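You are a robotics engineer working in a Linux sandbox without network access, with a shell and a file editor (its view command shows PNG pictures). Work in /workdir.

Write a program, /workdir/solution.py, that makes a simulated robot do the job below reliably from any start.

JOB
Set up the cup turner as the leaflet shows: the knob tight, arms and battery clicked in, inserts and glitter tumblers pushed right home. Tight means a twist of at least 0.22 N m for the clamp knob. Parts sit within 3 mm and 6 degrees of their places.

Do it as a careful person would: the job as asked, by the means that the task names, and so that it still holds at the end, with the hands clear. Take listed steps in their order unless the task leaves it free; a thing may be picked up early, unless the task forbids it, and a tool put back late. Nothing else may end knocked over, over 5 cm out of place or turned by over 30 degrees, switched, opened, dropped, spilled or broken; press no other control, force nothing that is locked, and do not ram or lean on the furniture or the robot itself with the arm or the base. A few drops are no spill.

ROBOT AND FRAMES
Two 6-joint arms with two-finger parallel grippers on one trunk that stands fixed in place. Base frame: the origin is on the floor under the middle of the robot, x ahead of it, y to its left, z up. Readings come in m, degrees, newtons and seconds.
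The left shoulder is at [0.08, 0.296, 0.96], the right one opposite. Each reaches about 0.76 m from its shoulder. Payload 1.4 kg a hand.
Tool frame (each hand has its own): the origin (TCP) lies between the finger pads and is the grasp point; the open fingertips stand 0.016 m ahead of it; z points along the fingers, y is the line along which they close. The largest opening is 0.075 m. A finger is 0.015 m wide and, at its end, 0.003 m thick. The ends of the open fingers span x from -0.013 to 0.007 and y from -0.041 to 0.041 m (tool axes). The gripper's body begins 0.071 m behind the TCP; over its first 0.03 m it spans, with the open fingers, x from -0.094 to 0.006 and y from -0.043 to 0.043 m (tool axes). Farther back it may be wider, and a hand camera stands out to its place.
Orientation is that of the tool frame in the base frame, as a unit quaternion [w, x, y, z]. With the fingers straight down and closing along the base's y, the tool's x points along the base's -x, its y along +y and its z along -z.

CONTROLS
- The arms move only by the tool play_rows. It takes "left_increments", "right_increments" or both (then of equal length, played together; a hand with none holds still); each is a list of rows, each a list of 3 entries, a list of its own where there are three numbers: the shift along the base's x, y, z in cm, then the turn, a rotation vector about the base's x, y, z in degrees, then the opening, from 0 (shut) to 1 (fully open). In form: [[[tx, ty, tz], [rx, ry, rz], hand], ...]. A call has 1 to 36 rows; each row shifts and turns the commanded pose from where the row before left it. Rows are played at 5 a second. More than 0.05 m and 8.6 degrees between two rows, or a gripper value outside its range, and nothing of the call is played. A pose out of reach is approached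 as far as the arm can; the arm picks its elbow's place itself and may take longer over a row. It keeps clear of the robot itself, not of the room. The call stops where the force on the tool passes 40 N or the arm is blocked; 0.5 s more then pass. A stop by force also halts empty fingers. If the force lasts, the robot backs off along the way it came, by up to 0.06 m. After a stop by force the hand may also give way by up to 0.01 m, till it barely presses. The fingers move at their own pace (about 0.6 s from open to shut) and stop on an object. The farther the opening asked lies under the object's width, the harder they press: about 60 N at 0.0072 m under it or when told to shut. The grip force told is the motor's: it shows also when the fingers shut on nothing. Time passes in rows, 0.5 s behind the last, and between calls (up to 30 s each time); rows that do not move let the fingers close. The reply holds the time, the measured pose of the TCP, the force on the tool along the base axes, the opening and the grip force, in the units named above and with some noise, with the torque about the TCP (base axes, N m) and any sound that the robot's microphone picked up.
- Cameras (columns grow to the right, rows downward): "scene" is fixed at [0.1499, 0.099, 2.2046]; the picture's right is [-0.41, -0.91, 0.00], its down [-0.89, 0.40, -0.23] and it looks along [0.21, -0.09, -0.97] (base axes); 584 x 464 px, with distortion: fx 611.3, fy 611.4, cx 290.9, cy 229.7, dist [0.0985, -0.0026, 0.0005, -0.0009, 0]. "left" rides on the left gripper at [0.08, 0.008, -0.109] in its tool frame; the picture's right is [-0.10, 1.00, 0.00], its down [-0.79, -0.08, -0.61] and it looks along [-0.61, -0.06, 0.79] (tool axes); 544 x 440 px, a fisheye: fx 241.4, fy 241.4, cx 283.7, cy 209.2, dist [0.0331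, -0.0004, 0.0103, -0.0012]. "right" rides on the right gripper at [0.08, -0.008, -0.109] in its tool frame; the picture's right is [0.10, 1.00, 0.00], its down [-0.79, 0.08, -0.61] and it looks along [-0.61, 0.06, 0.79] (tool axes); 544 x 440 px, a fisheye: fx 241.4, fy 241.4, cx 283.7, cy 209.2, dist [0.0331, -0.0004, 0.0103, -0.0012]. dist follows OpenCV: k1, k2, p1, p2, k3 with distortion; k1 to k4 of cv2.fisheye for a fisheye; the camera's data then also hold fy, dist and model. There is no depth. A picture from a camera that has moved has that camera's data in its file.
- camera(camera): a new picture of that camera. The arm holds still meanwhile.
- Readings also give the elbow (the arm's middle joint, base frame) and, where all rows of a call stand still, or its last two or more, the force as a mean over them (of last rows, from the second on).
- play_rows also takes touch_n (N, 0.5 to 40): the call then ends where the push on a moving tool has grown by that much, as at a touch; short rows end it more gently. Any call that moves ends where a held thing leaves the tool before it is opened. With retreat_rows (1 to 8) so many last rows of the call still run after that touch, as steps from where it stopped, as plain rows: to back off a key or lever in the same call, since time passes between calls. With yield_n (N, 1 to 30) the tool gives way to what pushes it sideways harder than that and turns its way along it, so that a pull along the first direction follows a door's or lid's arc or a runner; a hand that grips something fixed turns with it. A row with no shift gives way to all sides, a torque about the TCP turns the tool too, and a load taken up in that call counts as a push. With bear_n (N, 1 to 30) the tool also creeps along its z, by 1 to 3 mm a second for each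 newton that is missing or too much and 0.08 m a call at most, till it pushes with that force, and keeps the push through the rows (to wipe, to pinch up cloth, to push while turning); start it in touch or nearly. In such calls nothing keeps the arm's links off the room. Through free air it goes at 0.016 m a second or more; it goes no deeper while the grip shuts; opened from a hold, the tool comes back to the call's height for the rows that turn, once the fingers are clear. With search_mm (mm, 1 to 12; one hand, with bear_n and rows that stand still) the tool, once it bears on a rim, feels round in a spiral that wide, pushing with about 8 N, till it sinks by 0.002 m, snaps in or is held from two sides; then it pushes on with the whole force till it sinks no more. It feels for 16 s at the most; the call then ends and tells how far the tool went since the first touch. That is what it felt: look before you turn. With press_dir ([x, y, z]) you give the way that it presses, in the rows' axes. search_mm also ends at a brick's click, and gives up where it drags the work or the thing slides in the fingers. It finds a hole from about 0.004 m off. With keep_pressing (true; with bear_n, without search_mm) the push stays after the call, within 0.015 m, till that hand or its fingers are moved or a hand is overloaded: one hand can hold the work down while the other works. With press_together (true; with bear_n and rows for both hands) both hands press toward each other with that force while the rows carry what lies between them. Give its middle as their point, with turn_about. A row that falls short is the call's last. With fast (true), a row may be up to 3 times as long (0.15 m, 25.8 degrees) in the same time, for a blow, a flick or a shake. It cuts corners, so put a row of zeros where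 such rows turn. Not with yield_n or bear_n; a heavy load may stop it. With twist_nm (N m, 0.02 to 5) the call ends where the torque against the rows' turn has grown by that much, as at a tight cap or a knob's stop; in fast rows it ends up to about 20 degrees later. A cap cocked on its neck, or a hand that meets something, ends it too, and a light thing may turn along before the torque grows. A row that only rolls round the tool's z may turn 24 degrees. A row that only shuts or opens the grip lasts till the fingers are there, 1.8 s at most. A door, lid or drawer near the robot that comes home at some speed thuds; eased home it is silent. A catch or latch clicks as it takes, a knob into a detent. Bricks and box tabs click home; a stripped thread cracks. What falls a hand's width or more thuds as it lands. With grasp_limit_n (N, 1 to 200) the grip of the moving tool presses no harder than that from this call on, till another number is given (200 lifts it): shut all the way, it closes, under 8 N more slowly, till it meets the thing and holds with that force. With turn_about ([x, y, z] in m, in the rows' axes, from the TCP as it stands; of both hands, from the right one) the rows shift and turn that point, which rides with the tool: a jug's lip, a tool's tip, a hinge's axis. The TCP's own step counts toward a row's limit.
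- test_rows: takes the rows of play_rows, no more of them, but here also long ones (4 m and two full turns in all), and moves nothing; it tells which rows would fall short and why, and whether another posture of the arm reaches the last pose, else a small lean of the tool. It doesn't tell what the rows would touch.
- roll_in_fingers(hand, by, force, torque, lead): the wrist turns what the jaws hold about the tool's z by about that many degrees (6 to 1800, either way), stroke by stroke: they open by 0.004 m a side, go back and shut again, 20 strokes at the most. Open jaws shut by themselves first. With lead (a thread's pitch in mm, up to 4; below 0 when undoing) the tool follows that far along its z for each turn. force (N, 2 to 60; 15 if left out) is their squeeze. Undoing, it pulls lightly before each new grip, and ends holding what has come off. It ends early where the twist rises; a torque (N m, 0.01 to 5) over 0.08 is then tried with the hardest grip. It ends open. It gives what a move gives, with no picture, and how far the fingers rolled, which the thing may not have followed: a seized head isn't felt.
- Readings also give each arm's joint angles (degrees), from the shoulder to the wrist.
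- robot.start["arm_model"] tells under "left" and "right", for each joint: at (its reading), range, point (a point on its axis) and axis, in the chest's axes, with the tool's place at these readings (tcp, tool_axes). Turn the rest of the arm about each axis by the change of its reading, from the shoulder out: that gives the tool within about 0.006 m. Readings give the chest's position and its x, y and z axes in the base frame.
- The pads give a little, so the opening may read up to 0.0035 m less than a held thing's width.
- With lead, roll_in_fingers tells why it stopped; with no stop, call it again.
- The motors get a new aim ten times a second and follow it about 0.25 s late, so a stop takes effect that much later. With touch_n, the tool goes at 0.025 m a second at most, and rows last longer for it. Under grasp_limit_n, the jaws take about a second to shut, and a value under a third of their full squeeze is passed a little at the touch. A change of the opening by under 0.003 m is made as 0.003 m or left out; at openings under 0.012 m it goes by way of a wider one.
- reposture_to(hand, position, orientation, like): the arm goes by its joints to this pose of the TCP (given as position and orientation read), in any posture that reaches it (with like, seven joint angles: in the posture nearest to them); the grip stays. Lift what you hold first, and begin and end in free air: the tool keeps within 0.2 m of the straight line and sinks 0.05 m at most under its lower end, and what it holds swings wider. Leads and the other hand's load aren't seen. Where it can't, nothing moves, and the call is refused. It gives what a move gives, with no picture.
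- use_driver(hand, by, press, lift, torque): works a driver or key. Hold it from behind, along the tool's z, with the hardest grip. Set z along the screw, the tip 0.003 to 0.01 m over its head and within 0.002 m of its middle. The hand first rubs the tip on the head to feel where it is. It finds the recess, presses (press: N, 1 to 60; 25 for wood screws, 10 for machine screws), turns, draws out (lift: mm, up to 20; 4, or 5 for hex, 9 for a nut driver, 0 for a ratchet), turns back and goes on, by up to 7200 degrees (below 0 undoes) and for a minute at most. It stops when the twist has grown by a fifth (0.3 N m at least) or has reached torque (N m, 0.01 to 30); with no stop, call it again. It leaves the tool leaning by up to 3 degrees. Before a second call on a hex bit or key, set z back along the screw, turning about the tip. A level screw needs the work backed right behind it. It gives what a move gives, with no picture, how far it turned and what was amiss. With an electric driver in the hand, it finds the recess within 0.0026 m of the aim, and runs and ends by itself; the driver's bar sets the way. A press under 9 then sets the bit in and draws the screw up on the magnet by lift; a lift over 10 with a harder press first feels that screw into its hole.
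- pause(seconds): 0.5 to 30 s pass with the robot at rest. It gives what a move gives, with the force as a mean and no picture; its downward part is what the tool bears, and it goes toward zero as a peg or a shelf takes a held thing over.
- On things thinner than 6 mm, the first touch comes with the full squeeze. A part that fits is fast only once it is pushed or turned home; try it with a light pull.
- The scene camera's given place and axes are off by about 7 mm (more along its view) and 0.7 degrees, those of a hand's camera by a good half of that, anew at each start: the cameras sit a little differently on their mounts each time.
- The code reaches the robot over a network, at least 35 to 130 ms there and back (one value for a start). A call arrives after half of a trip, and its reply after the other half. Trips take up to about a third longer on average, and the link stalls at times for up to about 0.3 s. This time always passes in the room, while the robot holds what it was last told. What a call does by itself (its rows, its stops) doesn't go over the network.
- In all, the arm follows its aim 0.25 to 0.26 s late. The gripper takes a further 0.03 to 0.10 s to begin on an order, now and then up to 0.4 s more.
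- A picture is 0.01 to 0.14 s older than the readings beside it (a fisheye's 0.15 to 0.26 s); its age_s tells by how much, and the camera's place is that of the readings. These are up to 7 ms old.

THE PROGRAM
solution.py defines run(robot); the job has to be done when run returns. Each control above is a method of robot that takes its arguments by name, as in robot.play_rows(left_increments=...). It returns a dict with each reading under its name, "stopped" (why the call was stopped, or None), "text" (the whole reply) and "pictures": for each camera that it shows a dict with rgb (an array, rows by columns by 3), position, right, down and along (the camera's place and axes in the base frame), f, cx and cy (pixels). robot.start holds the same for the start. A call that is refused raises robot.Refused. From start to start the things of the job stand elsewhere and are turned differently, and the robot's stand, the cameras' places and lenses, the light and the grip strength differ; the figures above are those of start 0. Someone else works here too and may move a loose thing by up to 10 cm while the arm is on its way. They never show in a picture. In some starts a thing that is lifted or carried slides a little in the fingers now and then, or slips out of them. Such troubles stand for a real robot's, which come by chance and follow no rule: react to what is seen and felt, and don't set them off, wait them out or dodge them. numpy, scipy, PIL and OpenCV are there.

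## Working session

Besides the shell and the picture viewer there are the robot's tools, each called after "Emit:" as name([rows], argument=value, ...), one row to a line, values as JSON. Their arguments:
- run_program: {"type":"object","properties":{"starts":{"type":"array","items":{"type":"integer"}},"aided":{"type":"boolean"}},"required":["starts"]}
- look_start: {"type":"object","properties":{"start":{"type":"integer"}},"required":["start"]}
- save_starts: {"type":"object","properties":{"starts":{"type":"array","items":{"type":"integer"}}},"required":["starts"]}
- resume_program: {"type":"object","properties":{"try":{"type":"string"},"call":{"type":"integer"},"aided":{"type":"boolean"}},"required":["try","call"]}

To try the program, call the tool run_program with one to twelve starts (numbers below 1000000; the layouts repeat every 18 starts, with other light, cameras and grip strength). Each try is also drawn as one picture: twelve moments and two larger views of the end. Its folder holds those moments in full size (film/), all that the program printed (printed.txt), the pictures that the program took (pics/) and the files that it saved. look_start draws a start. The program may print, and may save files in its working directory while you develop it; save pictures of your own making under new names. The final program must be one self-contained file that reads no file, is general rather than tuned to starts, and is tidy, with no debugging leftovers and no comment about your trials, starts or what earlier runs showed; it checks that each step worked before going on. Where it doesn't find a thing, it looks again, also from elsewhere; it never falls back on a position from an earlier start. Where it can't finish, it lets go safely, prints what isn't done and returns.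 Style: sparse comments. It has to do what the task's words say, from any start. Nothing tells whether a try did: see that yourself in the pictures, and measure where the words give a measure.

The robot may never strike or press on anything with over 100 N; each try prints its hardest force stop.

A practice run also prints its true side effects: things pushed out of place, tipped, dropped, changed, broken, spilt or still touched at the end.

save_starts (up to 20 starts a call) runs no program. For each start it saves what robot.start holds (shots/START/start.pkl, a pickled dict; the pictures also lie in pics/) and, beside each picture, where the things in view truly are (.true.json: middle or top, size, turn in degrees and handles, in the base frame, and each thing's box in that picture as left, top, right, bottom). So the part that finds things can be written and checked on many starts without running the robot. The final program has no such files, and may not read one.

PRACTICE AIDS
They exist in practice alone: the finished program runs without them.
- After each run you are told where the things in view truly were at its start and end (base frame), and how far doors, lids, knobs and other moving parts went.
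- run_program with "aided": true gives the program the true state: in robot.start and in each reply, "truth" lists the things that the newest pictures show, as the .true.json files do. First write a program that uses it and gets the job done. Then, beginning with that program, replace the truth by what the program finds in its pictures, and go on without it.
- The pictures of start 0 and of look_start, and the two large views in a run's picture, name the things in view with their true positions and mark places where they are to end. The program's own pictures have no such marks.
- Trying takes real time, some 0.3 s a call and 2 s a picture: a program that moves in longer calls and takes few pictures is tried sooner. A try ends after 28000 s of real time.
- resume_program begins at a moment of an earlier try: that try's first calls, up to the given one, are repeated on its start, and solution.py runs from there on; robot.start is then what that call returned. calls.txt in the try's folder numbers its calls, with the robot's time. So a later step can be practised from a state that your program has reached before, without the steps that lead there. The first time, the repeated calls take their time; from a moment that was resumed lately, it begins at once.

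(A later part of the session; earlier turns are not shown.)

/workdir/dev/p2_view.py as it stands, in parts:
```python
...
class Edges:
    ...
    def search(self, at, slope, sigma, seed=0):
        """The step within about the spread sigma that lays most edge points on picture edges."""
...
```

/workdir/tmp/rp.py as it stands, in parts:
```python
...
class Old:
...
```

```bash
cd /workdir; cat dev/show.py; cat tmp/rp.py; cat tmp/a1.py; grep -n "LINED clamp knob\|SLID clamp knob\|HOME clamp" runs/029_start{199,200,202,203,207,213}/log.txt | cut -c1-200
```

```text
import sys,re
f=sys.argv[1];a=int(sys.argv[2]) if len(sys.argv)>2 else 0;b=int(sys.argv[3]) if len(sys.argv)>3 else 10**6
lvl=int(sys.argv[4]) if len(sys.argv)>4 else 0
if not f.startswith('runs'):
    import glob;r,s=f.split('_');f=glob.glob('runs/%03d_start%s'%(int(r),s))[0]
n=0;push=[]
for l in open(f if f.endswith('txt') else f+'/log.txt'):
    m=re.search(r'#(\d+)',l)
    if m:n=int(m.group(1))
    if not a<=n<=b:continue
    l=l.rstrip().replace('np.float64','').replace('array','').replace('np.int64','')
    l=re.sub(r'; the commanded pose (is now the measured one|now lies on the row.s line, as far along as the tool got)','',l)
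    if l.startswith('    push'):push.append(l.split()[1]);continue
    if l.startswith('    circle'):push.append('O'+l.split()[1]);continue
    if l.startswith('  #') and lvl<2 and not re.search("stopped|heard|reach",l):continue
    if push:
        if lvl>=0:print('   push',' '.join(push)[:500])
        push=[]
    if l.startswith(' look') and lvl<3:l=re.sub(r' (board|rest):\S+','',l);l=re.sub(r' \w+:\d+/0\.(4[5-9]|[5-9]\d)','',l);l=re.sub(r' \w+:\d\d?/\S+| cpu\S+','',l)
    if l.startswith('  #') and lvl<3:l=re.sub(r' M \[[^\]]*\]','',l)
    if lvl<1 and l.startswith((' look','   sought','   held','  stage','  relocate')):continue
    if lvl<0 and l.startswith(('  stroke','GRIP','LINED','PLAN','PUT','TRUTH start')):continue
    if l[:1].isupper():l='%d '%n+l
    print(re.sub(r' +',' ',l)[:700 if 'TRUTH' in l else 260])
exec(open('/workdir/dev/load.py').read())
from PIL import Image
np.set_printoptions(precision=2,suppress=True,linewidth=200)
def LOG(*a):print(*a)
def P6(T): return '[%s|%s]'%(' '.join('%.1f'%v for v in T[:3,3]*1e3),' '.join('%.1f'%v for v in rotvec(T)/DEG))
class Old:
    def __init__(s,run,k):
        s.d=f'/workdir/runs/{run:03d}_start{k}';s.k=k;s.w=World(FakeRobot(k));s.widths=[]
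        for l in open(s.d+'/log.txt'):
            m=re.match(r'  #(\d+) t\d+ play (\w).* w([\d.]+) g',l)
            if m:s.widths.append((int(m[1]),m[2],float(m[3])*MM))
        fs=sorted([(int(os.path.basename(f).split('_')[0]),f) for f in glob.glob(s.d+'/pics/*.png')])[3:]
        calls=[int(l.split()[0]) for l in open(s.d+'/calls.txt') if 'camera' in l];assert len(calls)==len(fs),(len(calls),len(fs))
        s.pics={n:f for n,(_,f) in zip(calls,fs) if 'scene' not in f}
        for h in s.w.hands:h.update=lambda:None;h.T=pose((0.2,h.sign*0.5,1.1))@DOWN
    def view(s,n):
        f=s.pics[n];p=json.load(open(f[:-3]+'json'));p['rgb']=np.array(Image.open(f).convert('RGB'));side='left' if 'left' in f else 'right'
        h=s.w.hands[side=='right'];v=View(p,camera_pose(p));h.width=([0.075]+[w for m,c,w in s.widths if m<n and c==side[0]])[-1]
        v.hand,v.read,v.width=h,v.T@inv(h.told_mount),h.width;h.place(v);return v
    def surveyed(s):
        w=s.w;f=f'/workdir/tmp/old{s.k}.pkl';views=[s.view(n) for n in sorted(s.pics)[:10]]
        if not os.path.exists(f):
            g=globals();lr,sk=g['look_round'],g['seek'];g['look_round']=lambda w:views;g['seek']=lambda *a:None
            survey(w);g['look_round'],g['seek']=lr,sk
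            pickle.dump((w.board.T,[(h.mount,{a:b for a,b in h.calibration.__dict__.items() if a!='linkage'}) for h in w.hands],[(p.kind,p.T,p.slack,p.lost) for p in w.parts]),open(f,'wb'))
        B,hs,ps=pickle.load(open(f,'rb'));w.set_board(B);w.parts=[]
        for h,(m,c) in zip(w.hands,hs):h.mount=m;h.calibration.__dict__.update(c)
        for kind,T,sl,lost in ps:p=new_part(kind,T);p.slack,p.lost=sl,lost;w.parts.append(p)
        w.base=w.parts[0]
        for v in views:v.hand.place(v)
        return views
    def mount(s,count):
        s.S=seats(s.w.base)
        for seat in s.S[:count]:
            p=max([p for p in s.w.parts if p.kind==seat.kind and p.parent is None],key=lambda p:p.T[1,3]);p.parent=s.w.base;p.local=seat.local;seat.part=p;p.slack=spread(1,1 if p.kind!='knob' else (1,1,15))
if __name__=='__main__':
    for k in sys.argv[1:]:Old(29,int(k)).surveyed()
exec(open('/workdir/tmp/rp.py').read().split("if __name__")[0])
o=Old(29,202);V=o.surveyed();w=o.w;o.mount(6)
arm=max([p for p in w.parts if p.kind=='arm'],key=lambda p:p.T[1,3])
for n in (None,512,516,521,525,529):
    v=w.register(o.view(n) if n else V[2])
    F=Finder(w,[v],[arm]);e=F.evidence[0]
    pts,nr,mat=PATCHES['arm'];P=apply(arm.T,pts);N=nr@arm.T[:3,:3].T;k=((e.eye-P)*N).sum(1)>0;P,N=P[k],unit(N[k])
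    uv=np.rint(v.project(P)).astype(int);ok=v.inside(uv);uv,N,P=uv[ok],N[ok],P[ok];t=e.tint[uv[:,1],uv[:,0]]
    g=e.gain(P,mat[k][ok],N[:,2])[0]
    print(n,'q%.2f'%v.quality,'arm q%.2f'%v.seen[arm][1],'confirm %.2f'%F.confirm('arm',arm.T)[0])
    for lo,hi in ((.85,1.1),(.5,.85),(-.1,.5)):
        s=(N[:,2]>lo)&(N[:,2]<=hi)
        if s.sum():print('   up',lo,s.sum(),'tint',np.median(t[s],0),'model',tint_of(MATERIAL['white'],np.median(N[s,2])[None])[0][0],'gain %.2f'%g[s].mean(),'expl %.1f'%np.median(e.explained[uv[s,1]//2,uv[s,0]//2]),'rgb',np.median(v.smooth[uv[s,1],uv[s,0]],0))
    b=e.tint[::2,::2].reshape(-1,3)[(e.material==MATERIAL['board'])&(e.depth>0)];print('   board',len(b),np.percentile(b,[10,50,90],axis=0).T.round(2).tolist())
runs/029_start199/log.txt:227:HOME clamp bar
runs/029_start199/log.txt:268:LINED clamp knob [0.0 -1.2 0.2|0.0 0.1 0.1] t30/y150
runs/029_start199/log.txt:283:SLID clamp knob travel 16.2 offsets 6.9 0.8 0.9
runs/029_start199/log.txt:443:HOME clamp knob
runs/029_start202/log.txt:221:HOME clamp bar
runs/029_start202/log.txt:259:LINED clamp knob [-0.6 0.6 0.4|0.1 -0.0 0.1] t17/y-14
runs/029_start202/log.txt:280:SLID clamp knob travel 16.4 offsets 4.1 1.3 2.3
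runs/029_start202/log.txt:434:HOME clamp knob
runs/029_start203/log.txt:242:HOME clamp bar
runs/029_start203/log.txt:331:LINED clamp knob [0.1 0.1 -0.4|0.1 0.0 0.1] t62/y27
runs/029_start203/log.txt:354:SLID clamp knob travel 15.6 offsets 16.4 1.4 3.2
runs/029_start203/log.txt:382:LINED clamp knob [-0.7 0.1 0.8|-0.2 0.0 0.3] t64/y11
runs/029_start203/log.txt:407:SLID clamp knob travel 16.8 offsets 6.7 1.9 1.9
runs/029_start203/log.txt:565:HOME clamp knob
runs/029_start207/log.txt:284:HOME clamp bar
runs/029_start207/log.txt:322:LINED clamp knob [0.2 -0.5 0.1|-0.1 0.1 0.2] t26/y-137
runs/029_start207/log.txt:341:SLID clamp knob travel 16.1 offsets 14.9 1.0 0.9
runs/029_start207/log.txt:369:LINED clamp knob [-0.5 0.1 1.6|0.2 0.1 -0.0] t26/y-137
runs/029_start207/log.txt:388:SLID clamp knob travel 17.6 offsets 14.4 1.3 1.0
runs/029_start207/log.txt:416:LINED clamp knob [-0.3 -0.0 1.1|-0.1 0.0 0.2] t28/y-137
runs/029_start207/log.txt:435:SLID clamp knob travel 17.1 offsets 14.5 0.6 0.9
runs/029_start207/log.txt:495:LINED clamp knob [0.5 0.1 -0.2|0.3 0.2 -0.2] t31/y40
runs/029_start207/log.txt:510:SLID clamp knob travel 15.8 offsets 6.3 0.5 0.9
runs/029_start207/log.txt:669:HOME clamp knob
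runs/029_start213/log.txt:236:HOME clamp bar
runs/029_start213/log.txt:274:LINED clamp knob [-0.8 0.9 -1.1|0.0 -0.1 0.3] t18/y-27
runs/029_start213/log.txt:293:SLID clamp knob travel 14.9 offsets 16.2 1.0 0.5
runs/029_start213/log.txt:321:LINED clamp knob [0.5 -1.5 1.4|-0.1 -0.0 0.3] t18/y-27
runs/029_start213/log.txt:344:SLID clamp knob travel 17.4 offsets 11.8 2.0 0.4
runs/029_start213/log.txt:372:LINED clamp knob [-0.2 0.1 -0.2|0.1 0.1 -0.2] t18/y-27
runs/029_start213/log.txt:393:SLID clamp knob travel 15.8 offsets 12.3 0.9 0.6
runs/029_start213/log.txt:453:LINED clamp knob [0.9 -0.7 -0.2|-0.1 -0.0 -0.1] t18/y-27
runs/029_start213/log.txt:474:SLID clamp knob travel 15.8 offsets 12.0 1.4 0.1
```

```bash
cd /workdir; sed -n 240,345p runs/029_start213/log.txt | sed 's/np.float64//g; s/  */ /g' | cut -c1-230
```

```text
 look #160 left q0.60 corr [0.7 0.2 -0.1|-0.1 0.2 0.1] board:85/0.77 base:446/0.66 rest:148/0.45 red:21/0.66 insert:82/0.59 pan:10/0.19 battery:93/0.49 arm:134/0.49 knob:82/0.68 cpu0.4
 sought knob q0.68 moved [0.2 0.2 0.2|-0.3 -0.1 -0.8] true(base) [-124. -112.9 10. ] err [-1.4 0.7 -1.1] t0
 relocate knob 1 stayed 1.41 found 1.42 [0.1 0.5 0.6|0.7 -0.8 -1.7]
 #161 t234 play l 3 [307.7 -66.4 808. ] F [ 2.2 -3.1 -1.2] M [0.01, -0.01, 0.03] w43.9 g0 
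 #162 t235 play l 1 [308.6 -67.1 795.4] F [ 0.3 -0.2 1.5] M [0.05, 0.01, 0.02] w43.9 g0 
 #163 t236 play l 1 [308.9 -67.5 787.1] F [-0.5 0.6 1.1] M [0.07, -0.01, 0.02] w43.9 g0 
 look #164 left q0.55 corr [0.4 -0.4 0.1|-0.0 0.0 0.0] board:62/0.77 base:409/0.59 rest:121/0.51 insert:23/0.56 battery:48/0.45 arm:91/0.35 knob:88/0.52 cpu0.3
 sought knob q0.52 moved [0.1 0.2 0.1|-0.2 -0.1 0.3] true(base) [-124. -112.9 10. ] err [-1.5 1.2 -0.2] t0
 #165 t237 play l 1 [307.5 -67.5 778.1] F [ 0.6 -0.6 0.6] M [0.1, 0.01, 0.02] w43.9 g0 
 #166 t238 play l 1 [307.1 -68.2 776.2] F [ 1.4 -1.3 0.1] M [0.06, 0.03, 0.01] w43.9 g0 
 #167 t239 play l 1 [307.7 -68.2 773.5] F [-1.4 2.2 0.3] M [0.01, 0.03, -0.02] w43.9 g0 
 #168 t240 play l 1 [308.6 -69.2 772.8] F [-0.7 0.9 0.1] M [0.02, -0.04, 0.01] w28.9 g56 
GRIP knob 28.9 of 29.4 [-0.4 0.4 0.7|-0.1 -0.1 0.2]
 #169 t242 play l 5 [308.3 -69.7 820.9] F [ 1.4 -0.8 -2.1] M [-0.02, -0.01, -0.02] w28.9 g57 
 look #170 left q0.63 corr [0.8 0.9 0.3|-0.0 0.1 -0.1] board:84/0.78 base:450/0.65 rest:142/0.51 red:16/0.89 insert:41/0.67 battery:111/0.56 arm:103/0.54 cpu0.4
 held q0.50 moved [-0.0 -2.5 0.5|-1.4 -0.5 0.6] true(base) [-124. -112.9 59. ] err [-0.8 -1.5 -1.1] t0
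 #172 t246 play l 10 [492.8 66.7 933.6] F [-5.2 3.1 -1.7] M [-0.02, -0.05, 0.0] w28.9 g57 
 look #173 left q0.65 corr [-0.2 0.8 -0.2|0.1 -0.1 0.0] board:176/0.75 base:673/0.69 rest:193/0.49 red:56/0.65 insert:74/0.68 pan:81/0.47 motor:108/0.67 motor:108/0.77 bar:181/0.58 arm:106/0.52 cpu0.8
 sought base q0.69 moved [-0.0 -1.2 0.0|0.0 0.0 -0.2] err [0.4 3.3 1.1] y-89.0 t0
 held q0.72 moved [-0.2 -1.0 -0.9|0.3 0.2 -0.4] true(base) [ 63.4 20.9 175. ] err [ 1.7 -1.8 -2.1] t3
 #174 t248 play l 4 [490.7 66. 910.9] F [ 6.9 -3.5 2.5] M [0.05, 0.04, -0.01] w28.9 g58 
 look #175 left q0.65 corr [-0.6 0.5 -0.4|-0.1 -0.1 -0.0] board:99/0.81 base:730/0.70 rest:193/0.50 red:65/0.77 insert:79/0.68 pan:75/0.52 motor:126/0.60 motor:116/0.68 bar:175/0.55 arm:104/0.55 cpu0.8
 sought base q0.70 moved [-0.2 -0.1 0.0|0.0 0.0 0.0] err [0.2 3.3 1.1] y-89.0 t0
 held q0.71 moved [-0.1 -0.4 -0.3|-0.3 0.2 -0.5] true(base) [ 61.4 20.9 151. ] err [ 2.6 -2.3 -0.6] t3
 #176 t250 play l 1 [489.4 66.5 905.1] F [ 1. -0.5 1.6] M [-0.04, 0.03, -0.02] w28.9 g57 
 #177 t251 play l 1 [488.8 66.8 901.6] F [ 0.9 -0.9 0.7] M [0.02, 0.05, -0.04] w28.9 g57 
 #178 t252 play l 1 [489.2 67. 898. ] F [ 0.5 -0.2 1.5] M [0.0, 0.03, -0.01] w28.9 g58 
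 look #179 left q0.66 corr [0.4 -0.1 0.1|0.0 0.0 0.1] board:88/0.82 base:737/0.71 rest:197/0.52 red:66/0.77 insert:81/0.69 pan:74/0.53 motor:118/0.70 motor:121/0.70 bar:172/0.53 arm:98/0.53 cpu0.8
 sought base q0.71 moved [0.2 0.3 0.0|-0.0 0.0 0.0] err [0.5 3.6 1.2] y-89.0 t0
 held q0.74 moved [0.0 -0.2 -0.2|-0.1 0.0 -0.1] true(base) [ 59.4 22. 139. ] err [ 2.7 -2.5 -2.1] t3
 #180 t254 play l 1 [489.5 67.1 895.9] F [ 0.5 -0.8 1.1] M [0.04, 0.05, 0.0] w28.9 g56 
 #181 t255 play l 1 [489.3 67.8 892.3] F [-6.1 2.9 -2.8] M [-0.06, -0.02, -0.06] w28.9 g58 
 #182 t256 play l 1 [489.5 67.7 892.5] F [ 4.2 -3.3 0.7] M [0.0, 0.06, 0.01] w28.9 g57 
 #183 t256 play l 1 [488.4 67.2 890.4] F [ 5.2 -1.6 0.7] M [-0.02, 0.02, 0.0] w28.9 g57 
LINED clamp knob [-0.8 0.9 -1.1|0.0 -0.1 0.3] t18/y-27
 #184 t257 play l 1 [488.8 67.9 888.9] F [ 4.9 -1.7 0.3] M [-0.02, 0.06, -0.03] w28.9 g57 
 push 1.5/1.3/5
 #185 t258 play l 1 [487.5 68.3 888.1] F [-8.5 4.5 -0.7] M [-0.12, -0.04, 0.02] w28.9 g57 
 push 2.3/3.4/10
 #186 t259 play l 1 [487.4 69.3 887.2] F [-3.4 2. 1.7] M [-0.01, 0.01, -0.03] w28.9 g57 
 push 3.2/5.4/4
 #187 t260 play l 1 [487.2 69. 887.1] F [ 3.8 -1.4 5. ] M [-0.05, -0.01, 0.01] w28.9 g56 
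 push 3.3/8.3/6
 #188 t263 play l 11 [487.2 68.6 887.2] F [ 3.8 -2.9 6.8] M [-0.06, 0.0, 0.0] w28.9 g57 
 circle 3.2/8.4
 #189 t266 play l 11 [487.7 69. 887.3] F [ 4.1 -2.9 5.3] M [0.0, 0.03, 0.01] w28.9 g57 
 circle 3.1/8.5
 #190 t268 play l 11 [487.2 68.2 886.9] F [ 4.3 -0.7 6.7] M [-0.05, 0.01, -0.06] w28.9 g57 
 circle 3.5/8.1
 #191 t270 play l 3 [490. 67.1 892. ] F [-8.5 4.2 -2.5] M [-0.06, 0.0, -0.01] w28.9 g57 
 look #192 left q0.66 corr [0.1 0.3 0.2|-0.1 -0.0 -0.1] board:79/0.83 base:758/0.70 rest:198/0.52 red:69/0.77 insert:75/0.69 pan:69/0.49 motor:116/0.71 motor:120/0.74 bar:169/0.51 arm:96/0.52 cpu0.6
 sought base q0.70 moved [-0.3 -0.5 0.0|0.0 0.0 0.0] err [0.2 3.1 1.2] y-89.0 t0
 held q0.77 moved [-0.0 -0.1 -0.1|0.0 -0.1 -0.1] true(base) [ 61.4 21.9 134. ] err [ 2. -1.6 -3.4] t3
SLID clamp knob travel 14.9 offsets 16.2 1.0 0.5
 #193 t272 play l 4 [490.3 67.5 908. ] F [-3.5 2.7 -1.3] M [-0.02, -0.05, -0.04] w28.9 g57 
TROUBLE clamp knob the clamp knob didn't go in
 #194 t274 play l 6 [491.5 67. 950.1] F [ 6.3 -3.7 1.9] M [-0.03, 0.01, -0.01] w28.9 g57 
 #196 t278 play l 15 [ 264.9 475.5 1002.2] F [2.2 0.6 1. ] M [0.03, 0.02, 0.05] w28.9 g57 
 #199 t282 play r 14 [406.3 -12.9 913.2] F [-0.9 -0.6 1.4] M [-0.04, 0.05, 0.0] w74.6 g0 
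 look #200 right q0.64 corr [0.2 0.1 -0.4|-0.0 0.0 -0.2] board:120/0.76 base:1032/0.65 rest:147/0.55 blue:44/0.79 insert:39/0.73 pan:13/0.78 motor:127/0.69 motor:97/0.64 bar:160/0.39 arm:88/0.57 cpu0.4
 sought base q0.65 moved [0.2 0.4 0.1|-0.1 -0.0 -0.1] err [0.3 3.7 1.3] y-89.0 t0
 relocate base 1 stayed 1.30 found 1.33 [0.4 0.8 -1.0|0.1 -0.3 -0.1]
 #202 t289 play r 14 [ 257.3 -412.2 993. ] F [-3.1 2.2 -3.7] M [-0.07, -0.03, -0.03] w74.6 g0 
 #204 t293 play l 15 [487.9 65.9 934.4] F [-5.5 2.7 -1.4] M [-0.01, 0.04, -0.03] w28.9 g57 
 look #205 left q0.65 corr [0.2 -0.2 -0.4|0.2 -0.0 0.1] board:151/0.77 base:690/0.69 rest:184/0.49 red:55/0.72 insert:85/0.65 pan:83/0.53 motor:122/0.59 motor:113/0.72 bar:185/0.61 arm:106/0.53 cpu0.6
 sought base q0.69 moved [0.2 0.3 -0.0|0.0 0.0 0.1] err [0.4 4. 1.4] y-89.0 t0
 held q0.72 moved [0.0 -0.1 0.0|-0.1 0.2 -0.1] true(base) [ 58.3 19. 176. ] err [ 2.2 -1.9 -3. ] t3
 #206 t295 play l 4 [490.3 66.2 910.8] F [ 3.3 -0.8 0.9] M [-0.03, 0.03, 0.01] w28.9 g56 
 look #207 left q0.64 corr [0.1 -0.0 0.0|-0.0 0.0 0.0] board:95/0.78 base:717/0.69 rest:185/0.50 red:66/0.79 insert:78/0.67 pan:73/0.49 motor:123/0.59 motor:116/0.69 bar:177/0.56 arm:99/0.51 cpu0.8
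 sought base q0.69 moved [-0.1 0.2 -0.0|0.0 0.0 0.0] err [0.3 4.1 1.4] y-89.0 t0
 held q0.70 moved [-0.0 0.0 -0.0|0.0 -0.0 -0.1] true(base) [ 60.4 19.9 152. ] err [ 2.5 -2.4 -2.8] t3
 #208 t297 play l 1 [489.3 67.7 904.3] F [ 4. -2.8 0.8] M [-0.01, 0.07, -0.03] w28.9 g57 
 #209 t298 play l 1 [489.5 68.3 902.2] F [ 4.8 -3.4 0.2] M [0.01, 0.02, 0.04] w28.9 g57 
 #210 t299 play l 1 [489.2 68.2 900. ] F [ 3.8 -3.2 0.2] M [0.01, 0.04, 0.01] w28.9 g57 
 look #211 left q0.66 corr [0.2 -0.2 0.0|0.0 0.0 0.1] board:100/0.77 base:736/0.71 rest:199/0.53 red:65/0.77 insert:78/0.67 pan:76/0.54 motor:119/0.69 motor:121/0.75 bar:167/0.52 arm:99/0.51 cpu0.8
 sought base q0.71 moved [0.0 0.3 -0.0|0.0 0.0 0.0] err [0.3 4.4 1.4] y-89.0 t0
 held q0.75 moved [-0.0 0.0 -0.0|-0.0 0.0 0.1] true(base) [ 59.4 21. 141. ] err [ 2.2 -1.6 -2.7] t3
 #212 t301 play l 1 [490.5 68.5 897.5] F [ 2.1 -1.5 0.9] M [0.02, 0.05, -0.02] w28.9 g57 
 #213 t302 play l 1 [489.4 68.3 894.4] F [ 4.1 -2.7 -0.1] M [-0.01, 0.07, 0.0] w28.9 g57 
 #214 t302 play l 1 [489.5 69.4 893.1] F [ 4.8 -3.4 0.5] M [0.04, 0.05, 0.0] w28.9 g57 
 #215 t303 play l 1 [491.5 68.5 893.4] F [-7. 3.4 -1.3] M [0.01, -0.05, 0.03] w28.9 g57 
LINED clamp knob [0.5 -1.5 1.4|-0.1 -0.0 0.3] t18/y-27
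 #216 t304 play l 1 [491.4 69.9 891.9] F [ 6.3 -4.1 0.8] M [0.0, 0.07, 0.05] w28.9 g57 
 push 1.5/1.3/8
 #217 t305 play l 1 [488.9 70.9 888.1] F [ 8.9 -4.6 2.7] M [0.03, 0.08, 0.01] w28.9 g57 
 push 5.3/0.1/10
 #218 t306 play l 1 [489. 70.2 886.8] F [-3.1 0.6 3.2] M [0.04, 0.04, -0.03] w28.9 g57 
 push 6.6/1.6/4
 #219 t307 play l 1 [489.3 70.9 886.2] F [-4.2 1.5 4.5] M [0.06, 0.01, 0.01] w28.9 g57 
 push 7.2/4.0/6
 #220 t308 play l 3 [488.6 70.3 886. ] F [ 1.9 -0.9 10. ] M [-0.04, 0.0, -0.05] w28.9 g57 
 push 7.4/6.7/10
 #221 t309 play l 3 [488.5 70. 885.9] F [ 1.2 -0.4 11.3] M [-0.05, -0.02, -0.01] w28.9 g57 
 push 7.5/9.6/11
 #222 t312 play l 11 [488.6 69.5 885.8] F [ 4.1 -3.5 12. ] M [-0.07, 0.01, 0.0] w28.9 g56 
 circle 7.6/9.5
 #223 t315 play l 11 [488.7 68.9 885.9] F [ 3.8 -1.2 10.8] M [-0.03, -0.05, 0.0] w28.9 g58 
 circle 7.5/9.6
 #224 t318 play l 11 [489.2 69. 885.6] F [ 1.9 -0.8 11.8] M [-0.08, 0.02, -0.05] w28.9 g57 
 circle 7.8/9.3
 #225 t319 play l 3 [491. 69.1 887.3] F [-2.2 0.4 1.5] M [-0.06, 0.05, 0.02] w28.9 g57 
 look #226 left q0.66 corr [-0.5 0.5 -0.2|-0.0 -0.1 -0.1] board:76/0.81 base:760/0.70 rest:196/0.54 red:63/0.83 insert:76/0.70 pan:76/0.51 motor:115/0.69 motor:122/0.77 bar:157/0.48 arm:88/0.52 cpu0.8
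 sought base q0.70 moved [-0.2 -0.5 -0.1|0.0 0.0 -0.0] err [0.1 3.9 1.4] y-89.0 t0
 held q0.75 moved [0.0 0.1 0.1|0.0 -0.2 -0.0] true(base) [ 61.4 23.9 129. ] err [ 2.7 -2.8 -2.9] t3
SLID clamp knob travel 17.4 offsets 11.8 2.0 0.4
 #227 t322 play l 5 [491.2 69.6 906.5] F [-1.7 0.3 -1.3] M [-0.07, -0.02, 0.0] w28.9 g56 
```

```bash
cd /workdir; cat dev/crop.py; python3 dev/crop.py tmp/a.png 29_213 350 250 800 600 1.6 2 170 179 192 226
```

```text
# crop.py out.png RUN_START x0 y0 x1 y1 scale cols n n n   (overlay coords, 1088x880)
import sys,cv2,numpy as np
r,s=sys.argv[2].split('_');x0,y0,x1,y1=map(int,sys.argv[3:7]);sc=float(sys.argv[7]);cols=int(sys.argv[8]);ims=[]
for n in sys.argv[9:]:
    im=cv2.imread('runs/%03d_start%s/v%04d.jpg'%(int(r),s,int(n)))[y0:y1,x0:x1];im=cv2.resize(im,None,fx=sc,fy=sc,interpolation=cv2.INTER_AREA if sc<1 else cv2.INTER_CUBIC)
    cv2.putText(im,n,(4,18),0,.6,(0,255,255),2);ims.append(im)
while len(ims)%cols:ims.append(ims[0]*0)
cv2.imwrite(sys.argv[1],np.vstack([np.hstack(ims[i:i+cols]) for i in range(0,len(ims),cols)]))
```

View /workdir/tmp/a.png

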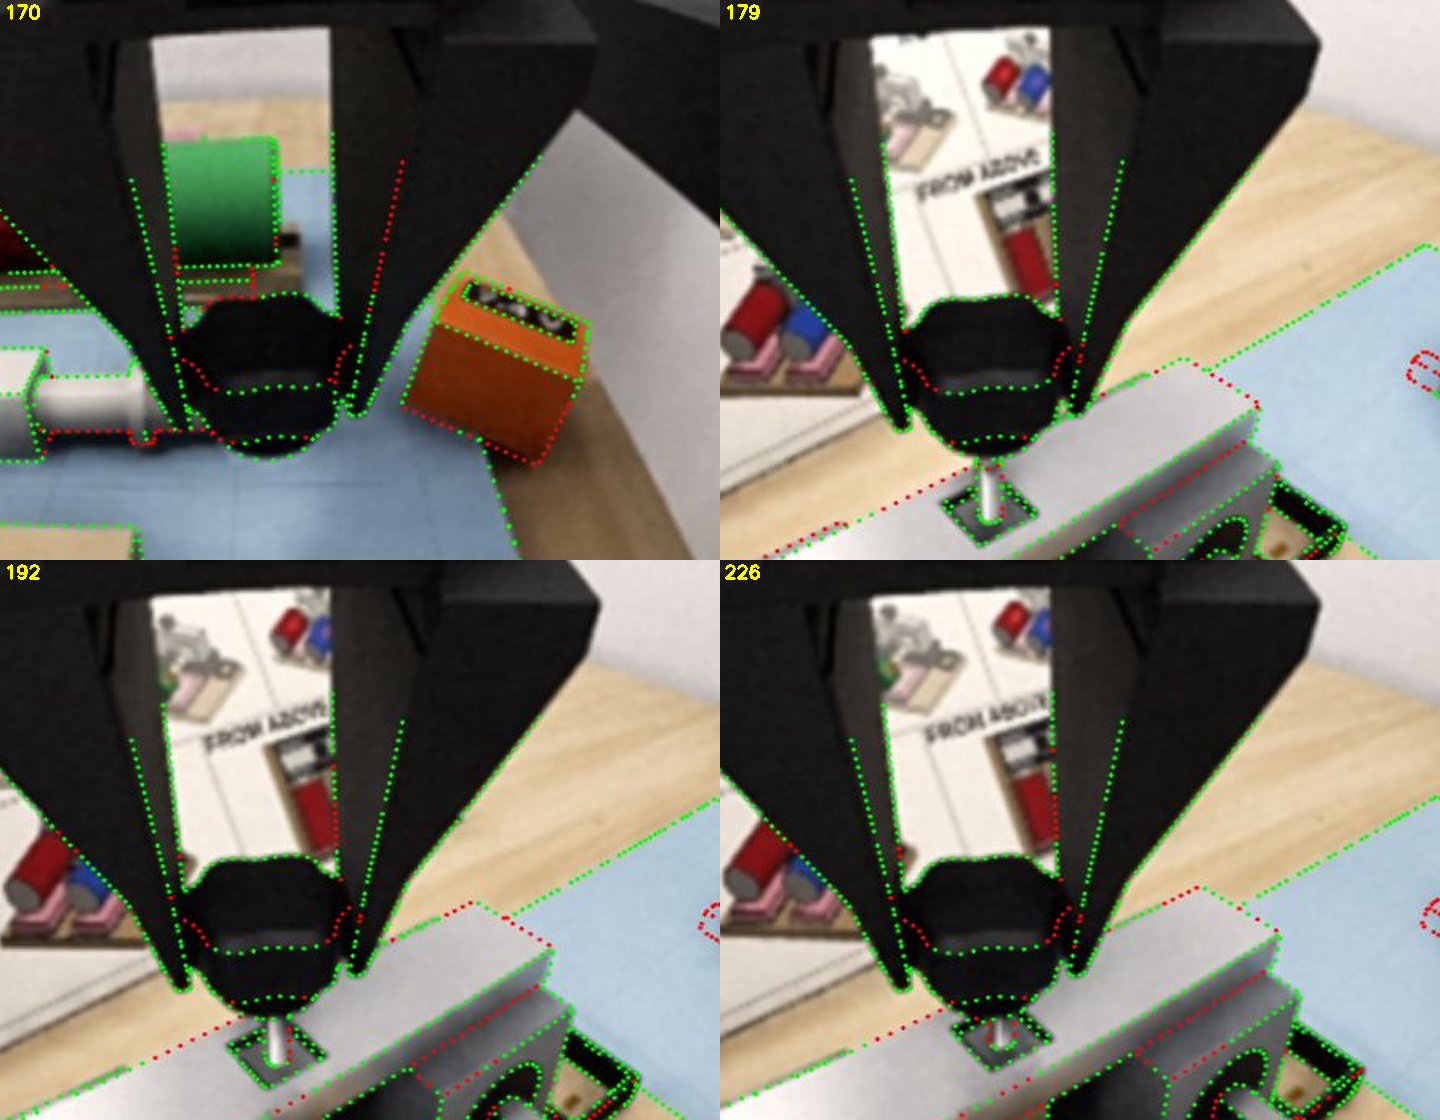

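```bash
cd /workdir; cat > tmp/h1.py <<'E'
import re,glob,sys
for f in sorted(glob.glob('runs/02[89]_start*/log.txt')):
    L=open(f).read().split('\n');s=None;first=None
    for l in L:
        l=re.sub(' +',' ',l)
        if l.startswith(' sought'):
            if 'sought base' not in l:s=l
        if l.startswith('GRIP'):g=s;first=None
        if l.startswith(' held'):
            h=l;first=first or l
        if l.startswith('LINED') and any(k in l for k in sys.argv[1:]):
            e=lambda x:(re.search(r'err \[[^\]]*\]( y\S+)? t\S+',x) or [''])[0]
            print(f[5:17],l[6:17],l.split()[-1],'| lying',e(g),'| first',first.split('moved')[1].split(']')[0],e(first),'| last',h.split()[1],e(h))
E
python3 tmp/h1.py knob; python3 tmp/h1.py bar;  python3 tmp/h1.py motor
```

```text
028_start189 clamp knob  t7/y71 | lying err [-6.7 -0.8 0.3] y101.0 t0 | first  [-2.8 1.7 3.0|10.7 9.4 -0.2 err [-10. -1.4 1.6] y102.0 t1 | last q0.28 err [-2.1 -4.8 2.2] t12
028_start189 clamp knob  t7/y70 | lying err [-6.7 -0.8 0.3] y101.0 t0 | first  [-2.8 1.7 3.0|10.7 9.4 -0.2 err [-10. -1.4 1.6] y102.0 t1 | last q0.28 err [-2. -5.3 2.1] t13
028_start189 clamp knob  t5/y69 | lying err [-6.7 -0.8 0.3] y101.0 t0 | first  [-2.8 1.7 3.0|10.7 9.4 -0.2 err [-10. -1.4 1.6] y102.0 t1 | last q0.30 err [-1.6 -4.9 1.3] t13
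028_start189 clamp knob  t22/y-46 | lying err [-9. 3. 0.5] y-164.0 t0 | first  [-0.4 -0.3 0.9|2.0 -5.8 6.0 err [-8.6 2.7 1.1] y-164.0 t0 | last q0.47 err [ 1.8 -0.3 0.9] t7
029_start199 clamp knob  t30/y150 | lying err [-2.4 1.3 0.5] y155.0 t0 | first  [0.2 -0.3 0.9|-0.3 0.0 0.2 err [-2.5 1.8 0.3] y155.0 t1 | last q0.70 err [ 1.1 -0.7 0.9] t4
029_start202 clamp knob  t17/y-14 | lying err [-0.1 0.3 -0.9] t0 | first  [-0.3 -0.4 -0.3|-1.2 -0.2 -0.4 err [-1.4 -0.2 -2.1] t0 | last q0.71 err [ 0.3 0.3 -2.4] t4
029_start203 clamp knob  t62/y27 | lying err [ 0.4 -0.6 -1. ] t90 | first  [0.2 0.6 -1.0|-0.3 -2.5 0.2 err [-1.1 -1.1 -0.5] t90 | last q0.65 err [-0.9 -0.6 -0.6] t6
029_start203 clamp knob  t64/y11 | lying err [ 0.4 -0.6 -1. ] t90 | first  [0.2 0.6 -1.0|-0.3 -2.5 0.2 err [-1.1 -1.1 -0.5] t90 | last q0.55 err [-0.7 -1.4 0.5] t1
029_start207 clamp knob  t26/y-137 | lying err [-6.3 -0.1 0.4] y101.0 t0 | first  [0.3 0.2 0.6|1.0 -1.4 -0.1 err [-6.7 0.7 -0.2] y101.0 t1 | last q0.70 err [-2.2 -1.1 0.1] t5
029_start207 clamp knob  t26/y-137 | lying err [-6.3 -0.1 0.4] y101.0 t0 | first  [0.3 0.2 0.6|1.0 -1.4 -0.1 err [-6.7 0.7 -0.2] y101.0 t1 | last q0.67 err [-2.3 -0.9 -0.4] t7
029_start207 clamp knob  t28/y-137 | lying err [-6.3 -0.1 0.4] y101.0 t0 | first  [0.3 0.2 0.6|1.0 -1.4 -0.1 err [-6.7 0.7 -0.2] y101.0 t1 | last q0.66 err [-2.3 -1.5 0.1] t8
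029_start207 clamp knob  t31/y40 | lying err [ 0.4 -0.5 0.1] t0 | first  [0.1 -0.2 0.8|-2.6 0.7 0.5 err [ 0.9 -1.3 0.4] t0 | last q0.66 err [ 1.1 0. -0.3] t1
029_start213 clamp knob  t18/y-27 | lying err [-1.5 1.2 -0.2] t0 | first  [-0.0 -2.5 0.5|-1.4 -0.5 0.6 err [-0.8 -1.5 -1.1] t0 | last q0.74 err [ 2.7 -2.5 -2.1] t3
029_start213 clamp knob  t18/y-27 | lying err [-1.5 1.2 -0.2] t0 | first  [-0.0 -2.5 0.5|-1.4 -0.5 0.6 err [-0.8 -1.5 -1.1] t0 | last q0.75 err [ 2.2 -1.6 -2.7] t3
029_start213 clamp knob  t18/y-27 | lying err [-1.5 1.2 -0.2] t0 | first  [-0.0 -2.5 0.5|-1.4 -0.5 0.6 err [-0.8 -1.5 -1.1] t0 | last q0.74 err [ 2. -2.4 -2.2] t3
029_start213 clamp knob  t18/y-27 | lying err [ 0.6 -0.3 -0.5] t0 | first  [-0.1 -2.3 -0.7|-0.8 0.0 0.1 err [ 2.2 -0.8 -1.9] t0 | last q0.75 err [ 2.3 -1.8 -2.4] t4
028_start189 clamp bar [ t12/y86 | lying err [ 0.7 0.9 -1.6] t0 | first  [0.1 -2.4 1.4|-2.6 0.1 0.0 err [ 1.7 -1.2 -1.5] t0 | last q0.73 err [-1.6 -0.6 1.7] t3
029_start199 clamp bar [ t30/y90 | lying err [ 0.7 1.7 -1.4] t0 | first  [-0.2 1.1 -0.7|0.1 -0.7 -0.4 err [ 1.2 2.6 -2.6] t1 | last q0.58 err [ 1.4 -0.5 -0.1] t0
029_start202 clamp bar [ t22/y90 | lying err [-6.9 -0.3 -0.4] y-94.0 t0 | first  [0.1 1.3 0.1|-0.3 -0.6 0.6 err [-7.2 0.2 1. ] y-93.0 t1 | last q0.79 err [ 0.6 -0.1 1. ] t1
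029_start203 clamp bar [ t10/y-90 | lying err [ 0.2 -1.9 -2. ] t0 | first  [0.3 0.1 0.1|-2.1 -0.2 0.7 err [ 1.2 -1.9 -2.1] t1 | last q0.54 err [ 1.2 0.8 -0.2] t2
029_start207 clamp bar [ t11/y85 | lying err [ 0.4 -0. -1.1] t0 | first  [0.0 -1.0 1.0|-2.5 -0.3 0.1 err [-1. -1.2 -0.4] t1 | last q0.79 err [-1.3 0.9 1.7] t3
029_start213 clamp bar [ t30/y-87 | lying err [ 0.8 -1.3 -2. ] t0 | first  [0.1 -2.3 0.4|-0.7 -1.4 0.4 err [ 1.7 -2.6 -2. ] t1 | last q0.56 err [ 1.2 -2.8 -0. ] t0
028_start180 left motor  t25/y0 | lying err [9.1 2.3 0.3] y-88.0 t90 | first  [-0.0 -0.1 0.4|0.3 0.1 0.2 err [ 8.2 1.6 -0.5] y-88.0 t89 | last q0.59 err [-1.2 -0.2 0.4] t83
028_start185 left motor  t15/y-1 | lying err [-0.2 -0.1 -0.3] t90 | first  [-0.4 0.1 0.8|-0.1 0.0 0.3 err [-12.2 2. 1.5] y-90.0 t89 | last q0.57 err [-0.6 -0.1 1.4] t83
028_start189 left motor  t15/y-5 | lying err [-5.1 -0.4 -0.5] y-91.0 t90 | first  [-0.7 -0.0 0.9|0.0 0.1 0.0 err [-6. 0.1 -0.9] y-91.0 t89 | last q0.56 err [2. 0.1 3.8] t83
028_start189 right motor t24/y0 | lying err [-4.7 -0.2 -0.6] y-75.0 t90 | first  [0.8 0.1 0.9|-0.1 -0.9 -0.1 err [-4.6 -0. 0.1] y-75.0 t89 | last q0.55 err [0.2 0.6 0.4] t84
028_start195 left motor  t15/y0 | lying err [ 2.5 -0.9 -0. ] t90 | first  [-0.5 0.1 0.5|0.1 0.1 0.1 err [-0.3 3.3 0.9] y-89.0 t90 | last q0.56 err [-0.8 -0.4 0.5] t83
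028_start195 left motor  t15/y0 | lying err [ 2.5 -0.9 -0. ] t90 | first  [-0.5 0.1 0.5|0.1 0.1 0.1 err [-0.3 3.3 0.9] y-89.0 t90 | last q0.59 err [-0.2 -1. 1.3] t83
029_start199 left motor  t14/y2 | lying err [ 2.8 -0.9 -0.2] t90 | first  [-0.1 0.1 0.9|0.1 0.2 0.2 err [-4.7 2.9 0.8] y-90.0 t89 | last q0.60 err [ 1.2 -1.4 1.3] t83
029_start199 right motor t26/y-2 | lying err [-1.2 -2. 0.8] t90 | first  [-0.8 0.0 0.4|-0.2 -0.1 0.6 err [-1.5 -2.4 0. ] t90 | last q0.59 err [ 1.4 -2.2 0.2] t95
029_start202 left motor  t15/y1 | lying err [ 0.8 -0.1 -0.2] t90 | first  [-0.5 -0.1 0.8|0.1 0.1 0.2 err [-6.3 -1.3 0.4] y-90.0 t89 | last q0.59 err [-0.3 -0.4 1.4] t83
029_start202 right motor t45/y-6 | lying err [-1.3 -0.5 1.2] t90 | first  [-0.0 0.1 2.4|0.4 -1.0 -0.0 err [-1.4 0.3 2.2] t89 | last q0.62 err [-0.5 -0.6 2.4] t96
029_start203 left motor  t14/y1 | lying err [-0.1 0.3 -0.6] t90 | first  [-0.1 0.0 0.7|0.4 -0.2 0.1 err [-11.9 -0.7 0.9] y-90.0 t89 | last q0.57 err [-1. 1. 0.6] t83
029_start203 right motor t25/y-3 | lying err [ 0.4 -0.8 0.7] t90 | first  [1.4 0.0 0.5|0.0 -0.3 0.4 err [-0.4 -0. 1.1] t90 | last q0.59 err [0.2 0.2 1.2] t94
029_start205 left motor  t15/y3 | lying err [-0.5 1.3 -0.5] t90 | first  [-0.7 0.1 0.4|-0.0 0.0 0.1 err [-13.4 0.6 0.3] y-88.0 t89 | last q0.61 err [-1.4 1.6 0.7] t83
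029_start205 right motor t46/y-4 | lying err [0.8 0.5 1.3] t90 | first  [-1.2 0.1 0.6|0.1 -0.6 -0.2 err [ 1.4 -0.3 1.7] t90 | last q0.67 err [0.2 0.7 1. ] t95
029_start207 left motor  t25/y-1 | lying err [-5.7 -0.1 -0.7] y-91.0 t90 | first  [-0.8 0.1 1.4|-0.3 -0.3 0.2 err [-7. 0.2 0.2] y-91.0 t89 | last q0.58 err [-0.8 1.5 1.4] t95
029_start207 right motor t26/y-6 | lying err [-3.1 0.8 -0.6] y-75.0 t90 | first  [0.3 -0.0 1.1|-0.1 -0.4 -0.5 err [-4. 0.2 -0.1] y-75.0 t89 | last q0.58 err [1.7 1. 0. ] t96
029_start210 left motor  t14/y-1 | lying err [-0.3 1.1 -0.7] t90 | first  [-0.4 0.1 2.1|0.1 -0.1 0.6 err [-1.2 1.2 0.8] t90 | last q0.60 err [-0.5 0.6 2.8] t83
029_start213 left motor  t15/y3 | lying err [ 2.6 -1.1 -0.3] t90 | first  [-0.3 0.1 0.5|-0.0 0.1 -0.1 err [-0.9 3.4 1. ] y-89.0 t89 | last q0.60 err [ 0.1 -0.4 0.2] t83
029_start213 right motor t36/y4 | lying err [-1.7 -1.9 1.2] t90 | first  [1.3 0.3 0.7|0.3 -0.9 0.7 err [-1.7 -0.5 1.4] t90 | last q0.62 err [-0.2 -0.7 -0.1] t96
```

```bash
cd /workdir; cat > tmp/h2.py <<'E'
exec(open('/workdir/tmp/rp.py').read().split("if __name__")[0])
o=Old(29,213)
im=np.array(Image.open(o.pics[179]).convert('RGB')).astype(float)[::-1,::-1]
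# finger inner edge against the leaflet
for y in (140,146,152):
    print(im[y,218:230,1].round(), im[y,272:284,1].round())
o=Old(29,207)
print(sorted(o.pics)[20:50])
E
python3 tmp/h2.py; cat dev/load.py; sed -n 284,345p runs/029_start207/log.txt | sed 's/np.float64//g; s/  */ /g' | grep -v "^ #\|push" | cut -c1-150
```

```text
[ 52.  54.  53.  63. 134. 255. 255. 255. 255. 255. 255. 255.] [166. 165. 164. 167. 194. 215.  53.  34.  43.  44.  45.  44.]
[ 50.  53.  60.  55.  65. 102. 137. 120. 142. 216. 255. 255.] [ 77.  62.  57.  76. 134. 196.  74.  37.  42.  42.  42.  43.]
[ 49.  58.  58.  52.  47.  94. 176. 189. 168. 166. 165. 168.] [ 77.  80.  77.  64.  50. 148.  75.  41.  45.  43.  44.  44.]
[84, 87, 89, 93, 110, 113, 118, 122, 128, 131, 133, 137, 154, 157, 162, 166, 172, 175, 177, 181, 193, 196, 199, 203, 209, 212, 214, 218, 231, 239]
import os,glob
os.environ['OMP_NUM_THREADS']='1';os.environ['OPENBLAS_NUM_THREADS']='1'
for _f in sorted(glob.glob("/workdir/dev/p[0-9]*.py"))+["/workdir/dev/truth.py","/workdir/dev/dbg.py"]:
    exec(compile(open(_f).read(),_f,'exec'))
HOME clamp bar
TIME clamp bar 277.0
PLAN knob 5.8 [('left', 't19/y86', '[3.0 1.7 13.4|41.5 -155.1 7.3]', (0.008), 0)]
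 look #199 left q0.57 corr [-0.0 2.0 0.5|0.1 -0.0 0.1] board:73/0.70 base:44/0.53 rest:196/0.54 red:80/0.51 blue:28/0.72 insert:119/0.52 pan:41/0.64 b
 sought knob q0.60 moved [-1.4 0.6 0.3|0.0 -0.2 1.2] err [-6. -0.1 -0.6] y101.0 t0
 relocate knob 1 stayed 1.31 found 1.27 [1.1 -0.9 2.5|-5.7 -10.6 -0.8]
 look #203 left q0.55 corr [-0.9 0.5 0.4|-0.0 -0.0 -0.1] board:71/0.74 base:93/0.57 rest:131/0.35 red:34/0.60 blue:25/0.74 insert:53/0.24 insert:43/0.
 sought knob q0.55 moved [-0.2 -0.0 0.3|0.1 -0.4 -0.1] err [-6.3 -0.1 0.4] y101.0 t0
GRIP knob 28.6 of 29.4 [-0.7 -1.0 -0.1|-0.2 -0.1 -0.1]
 look #209 left q0.58 corr [-0.3 0.1 0.2|0.1 0.1 0.0] board:90/0.77 base:51/0.48 rest:180/0.59 red:86/0.56 blue:31/0.71 insert:121/0.48 pan:35/0.70 mo
 held q0.63 moved [0.3 0.2 0.6|1.0 -1.4 -0.1] err [-6.7 0.7 -0.2] y101.0 t1
 look #212 left q0.70 corr [0.1 -0.1 0.1|-0.1 0.0 0.0] board:202/0.78 base:457/0.77 rest:154/0.54 blue:116/0.59 insert:97/0.59 pan:112/0.62 motor:35/0
 sought base q0.77 moved [1.3 0.3 -0.0|0.0 0.0 -0.1] err [-5.1 0.4 1.6] y-94.0 t0
 held q0.68 moved [0.3 0.0 0.1|1.3 -2.5 0.2] true(base) [ 61.7 20.4 173. ] err [-1.6 -0.3 0.2] t2
 look #214 left q0.70 corr [0.9 0.0 0.5|0.1 0.1 -0.1] board:209/0.77 base:377/0.79 rest:184/0.52 blue:91/0.71 insert:95/0.58 pan:93/0.64 motor:53/0.58
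 sought base q0.79 moved [-0.1 -0.6 0.0|0.0 0.0 -0.0] err [-5.2 -0.2 1.6] y-94.0 t0
 held q0.66 moved [0.1 0.2 0.2|0.6 -0.9 -1.0] true(base) [ 64.7 21.6 150. ] err [-2.1 -0.7 0.1] t4
 look #218 left q0.70 corr [0.1 -0.0 -0.0|0.0 -0.0 0.0] board:205/0.77 base:358/0.80 rest:184/0.51 blue:93/0.73 insert:88/0.56 pan:69/0.60 motor:57/0.
 sought base q0.80 moved [0.1 -0.0 0.0|0.0 0.0 -0.0] err [-5. -0.3 1.6] y-94.0 t0
 held q0.70 moved [0.0 0.0 -0.2|0.2 -0.4 -0.1] true(base) [ 64.7 20.6 137. ] err [-2.2 -1.1 0.1] t5
LINED clamp knob [0.2 -0.5 0.1|-0.1 0.1 0.2] t26/y-137
 circle 4.2/9.5
 circle 4.3/9.5
 circle 4.4/9.4
 look #231 left q0.67 corr [-0.4 -0.0 0.0|-0.0 -0.0 0.0] board:204/0.73 base:353/0.76 rest:184/0.50 blue:93/0.68 insert:100/0.57 pan:60/0.57 motor:57/
 sought base q0.76 moved [0.0 0.2 -0.0|0.0 0.0 0.0] err [-5. -0.1 1.6] y-94.0 t0
 held q0.67 moved [-0.1 0.0 -0.0|0.2 -0.2 -0.0] true(base) [ 64.8 19.6 129. ] err [-2.3 -0.6 0.2] t7
SLID clamp knob travel 16.1 offsets 14.9 1.0 0.9
TROUBLE clamp knob the clamp knob didn't go in
```

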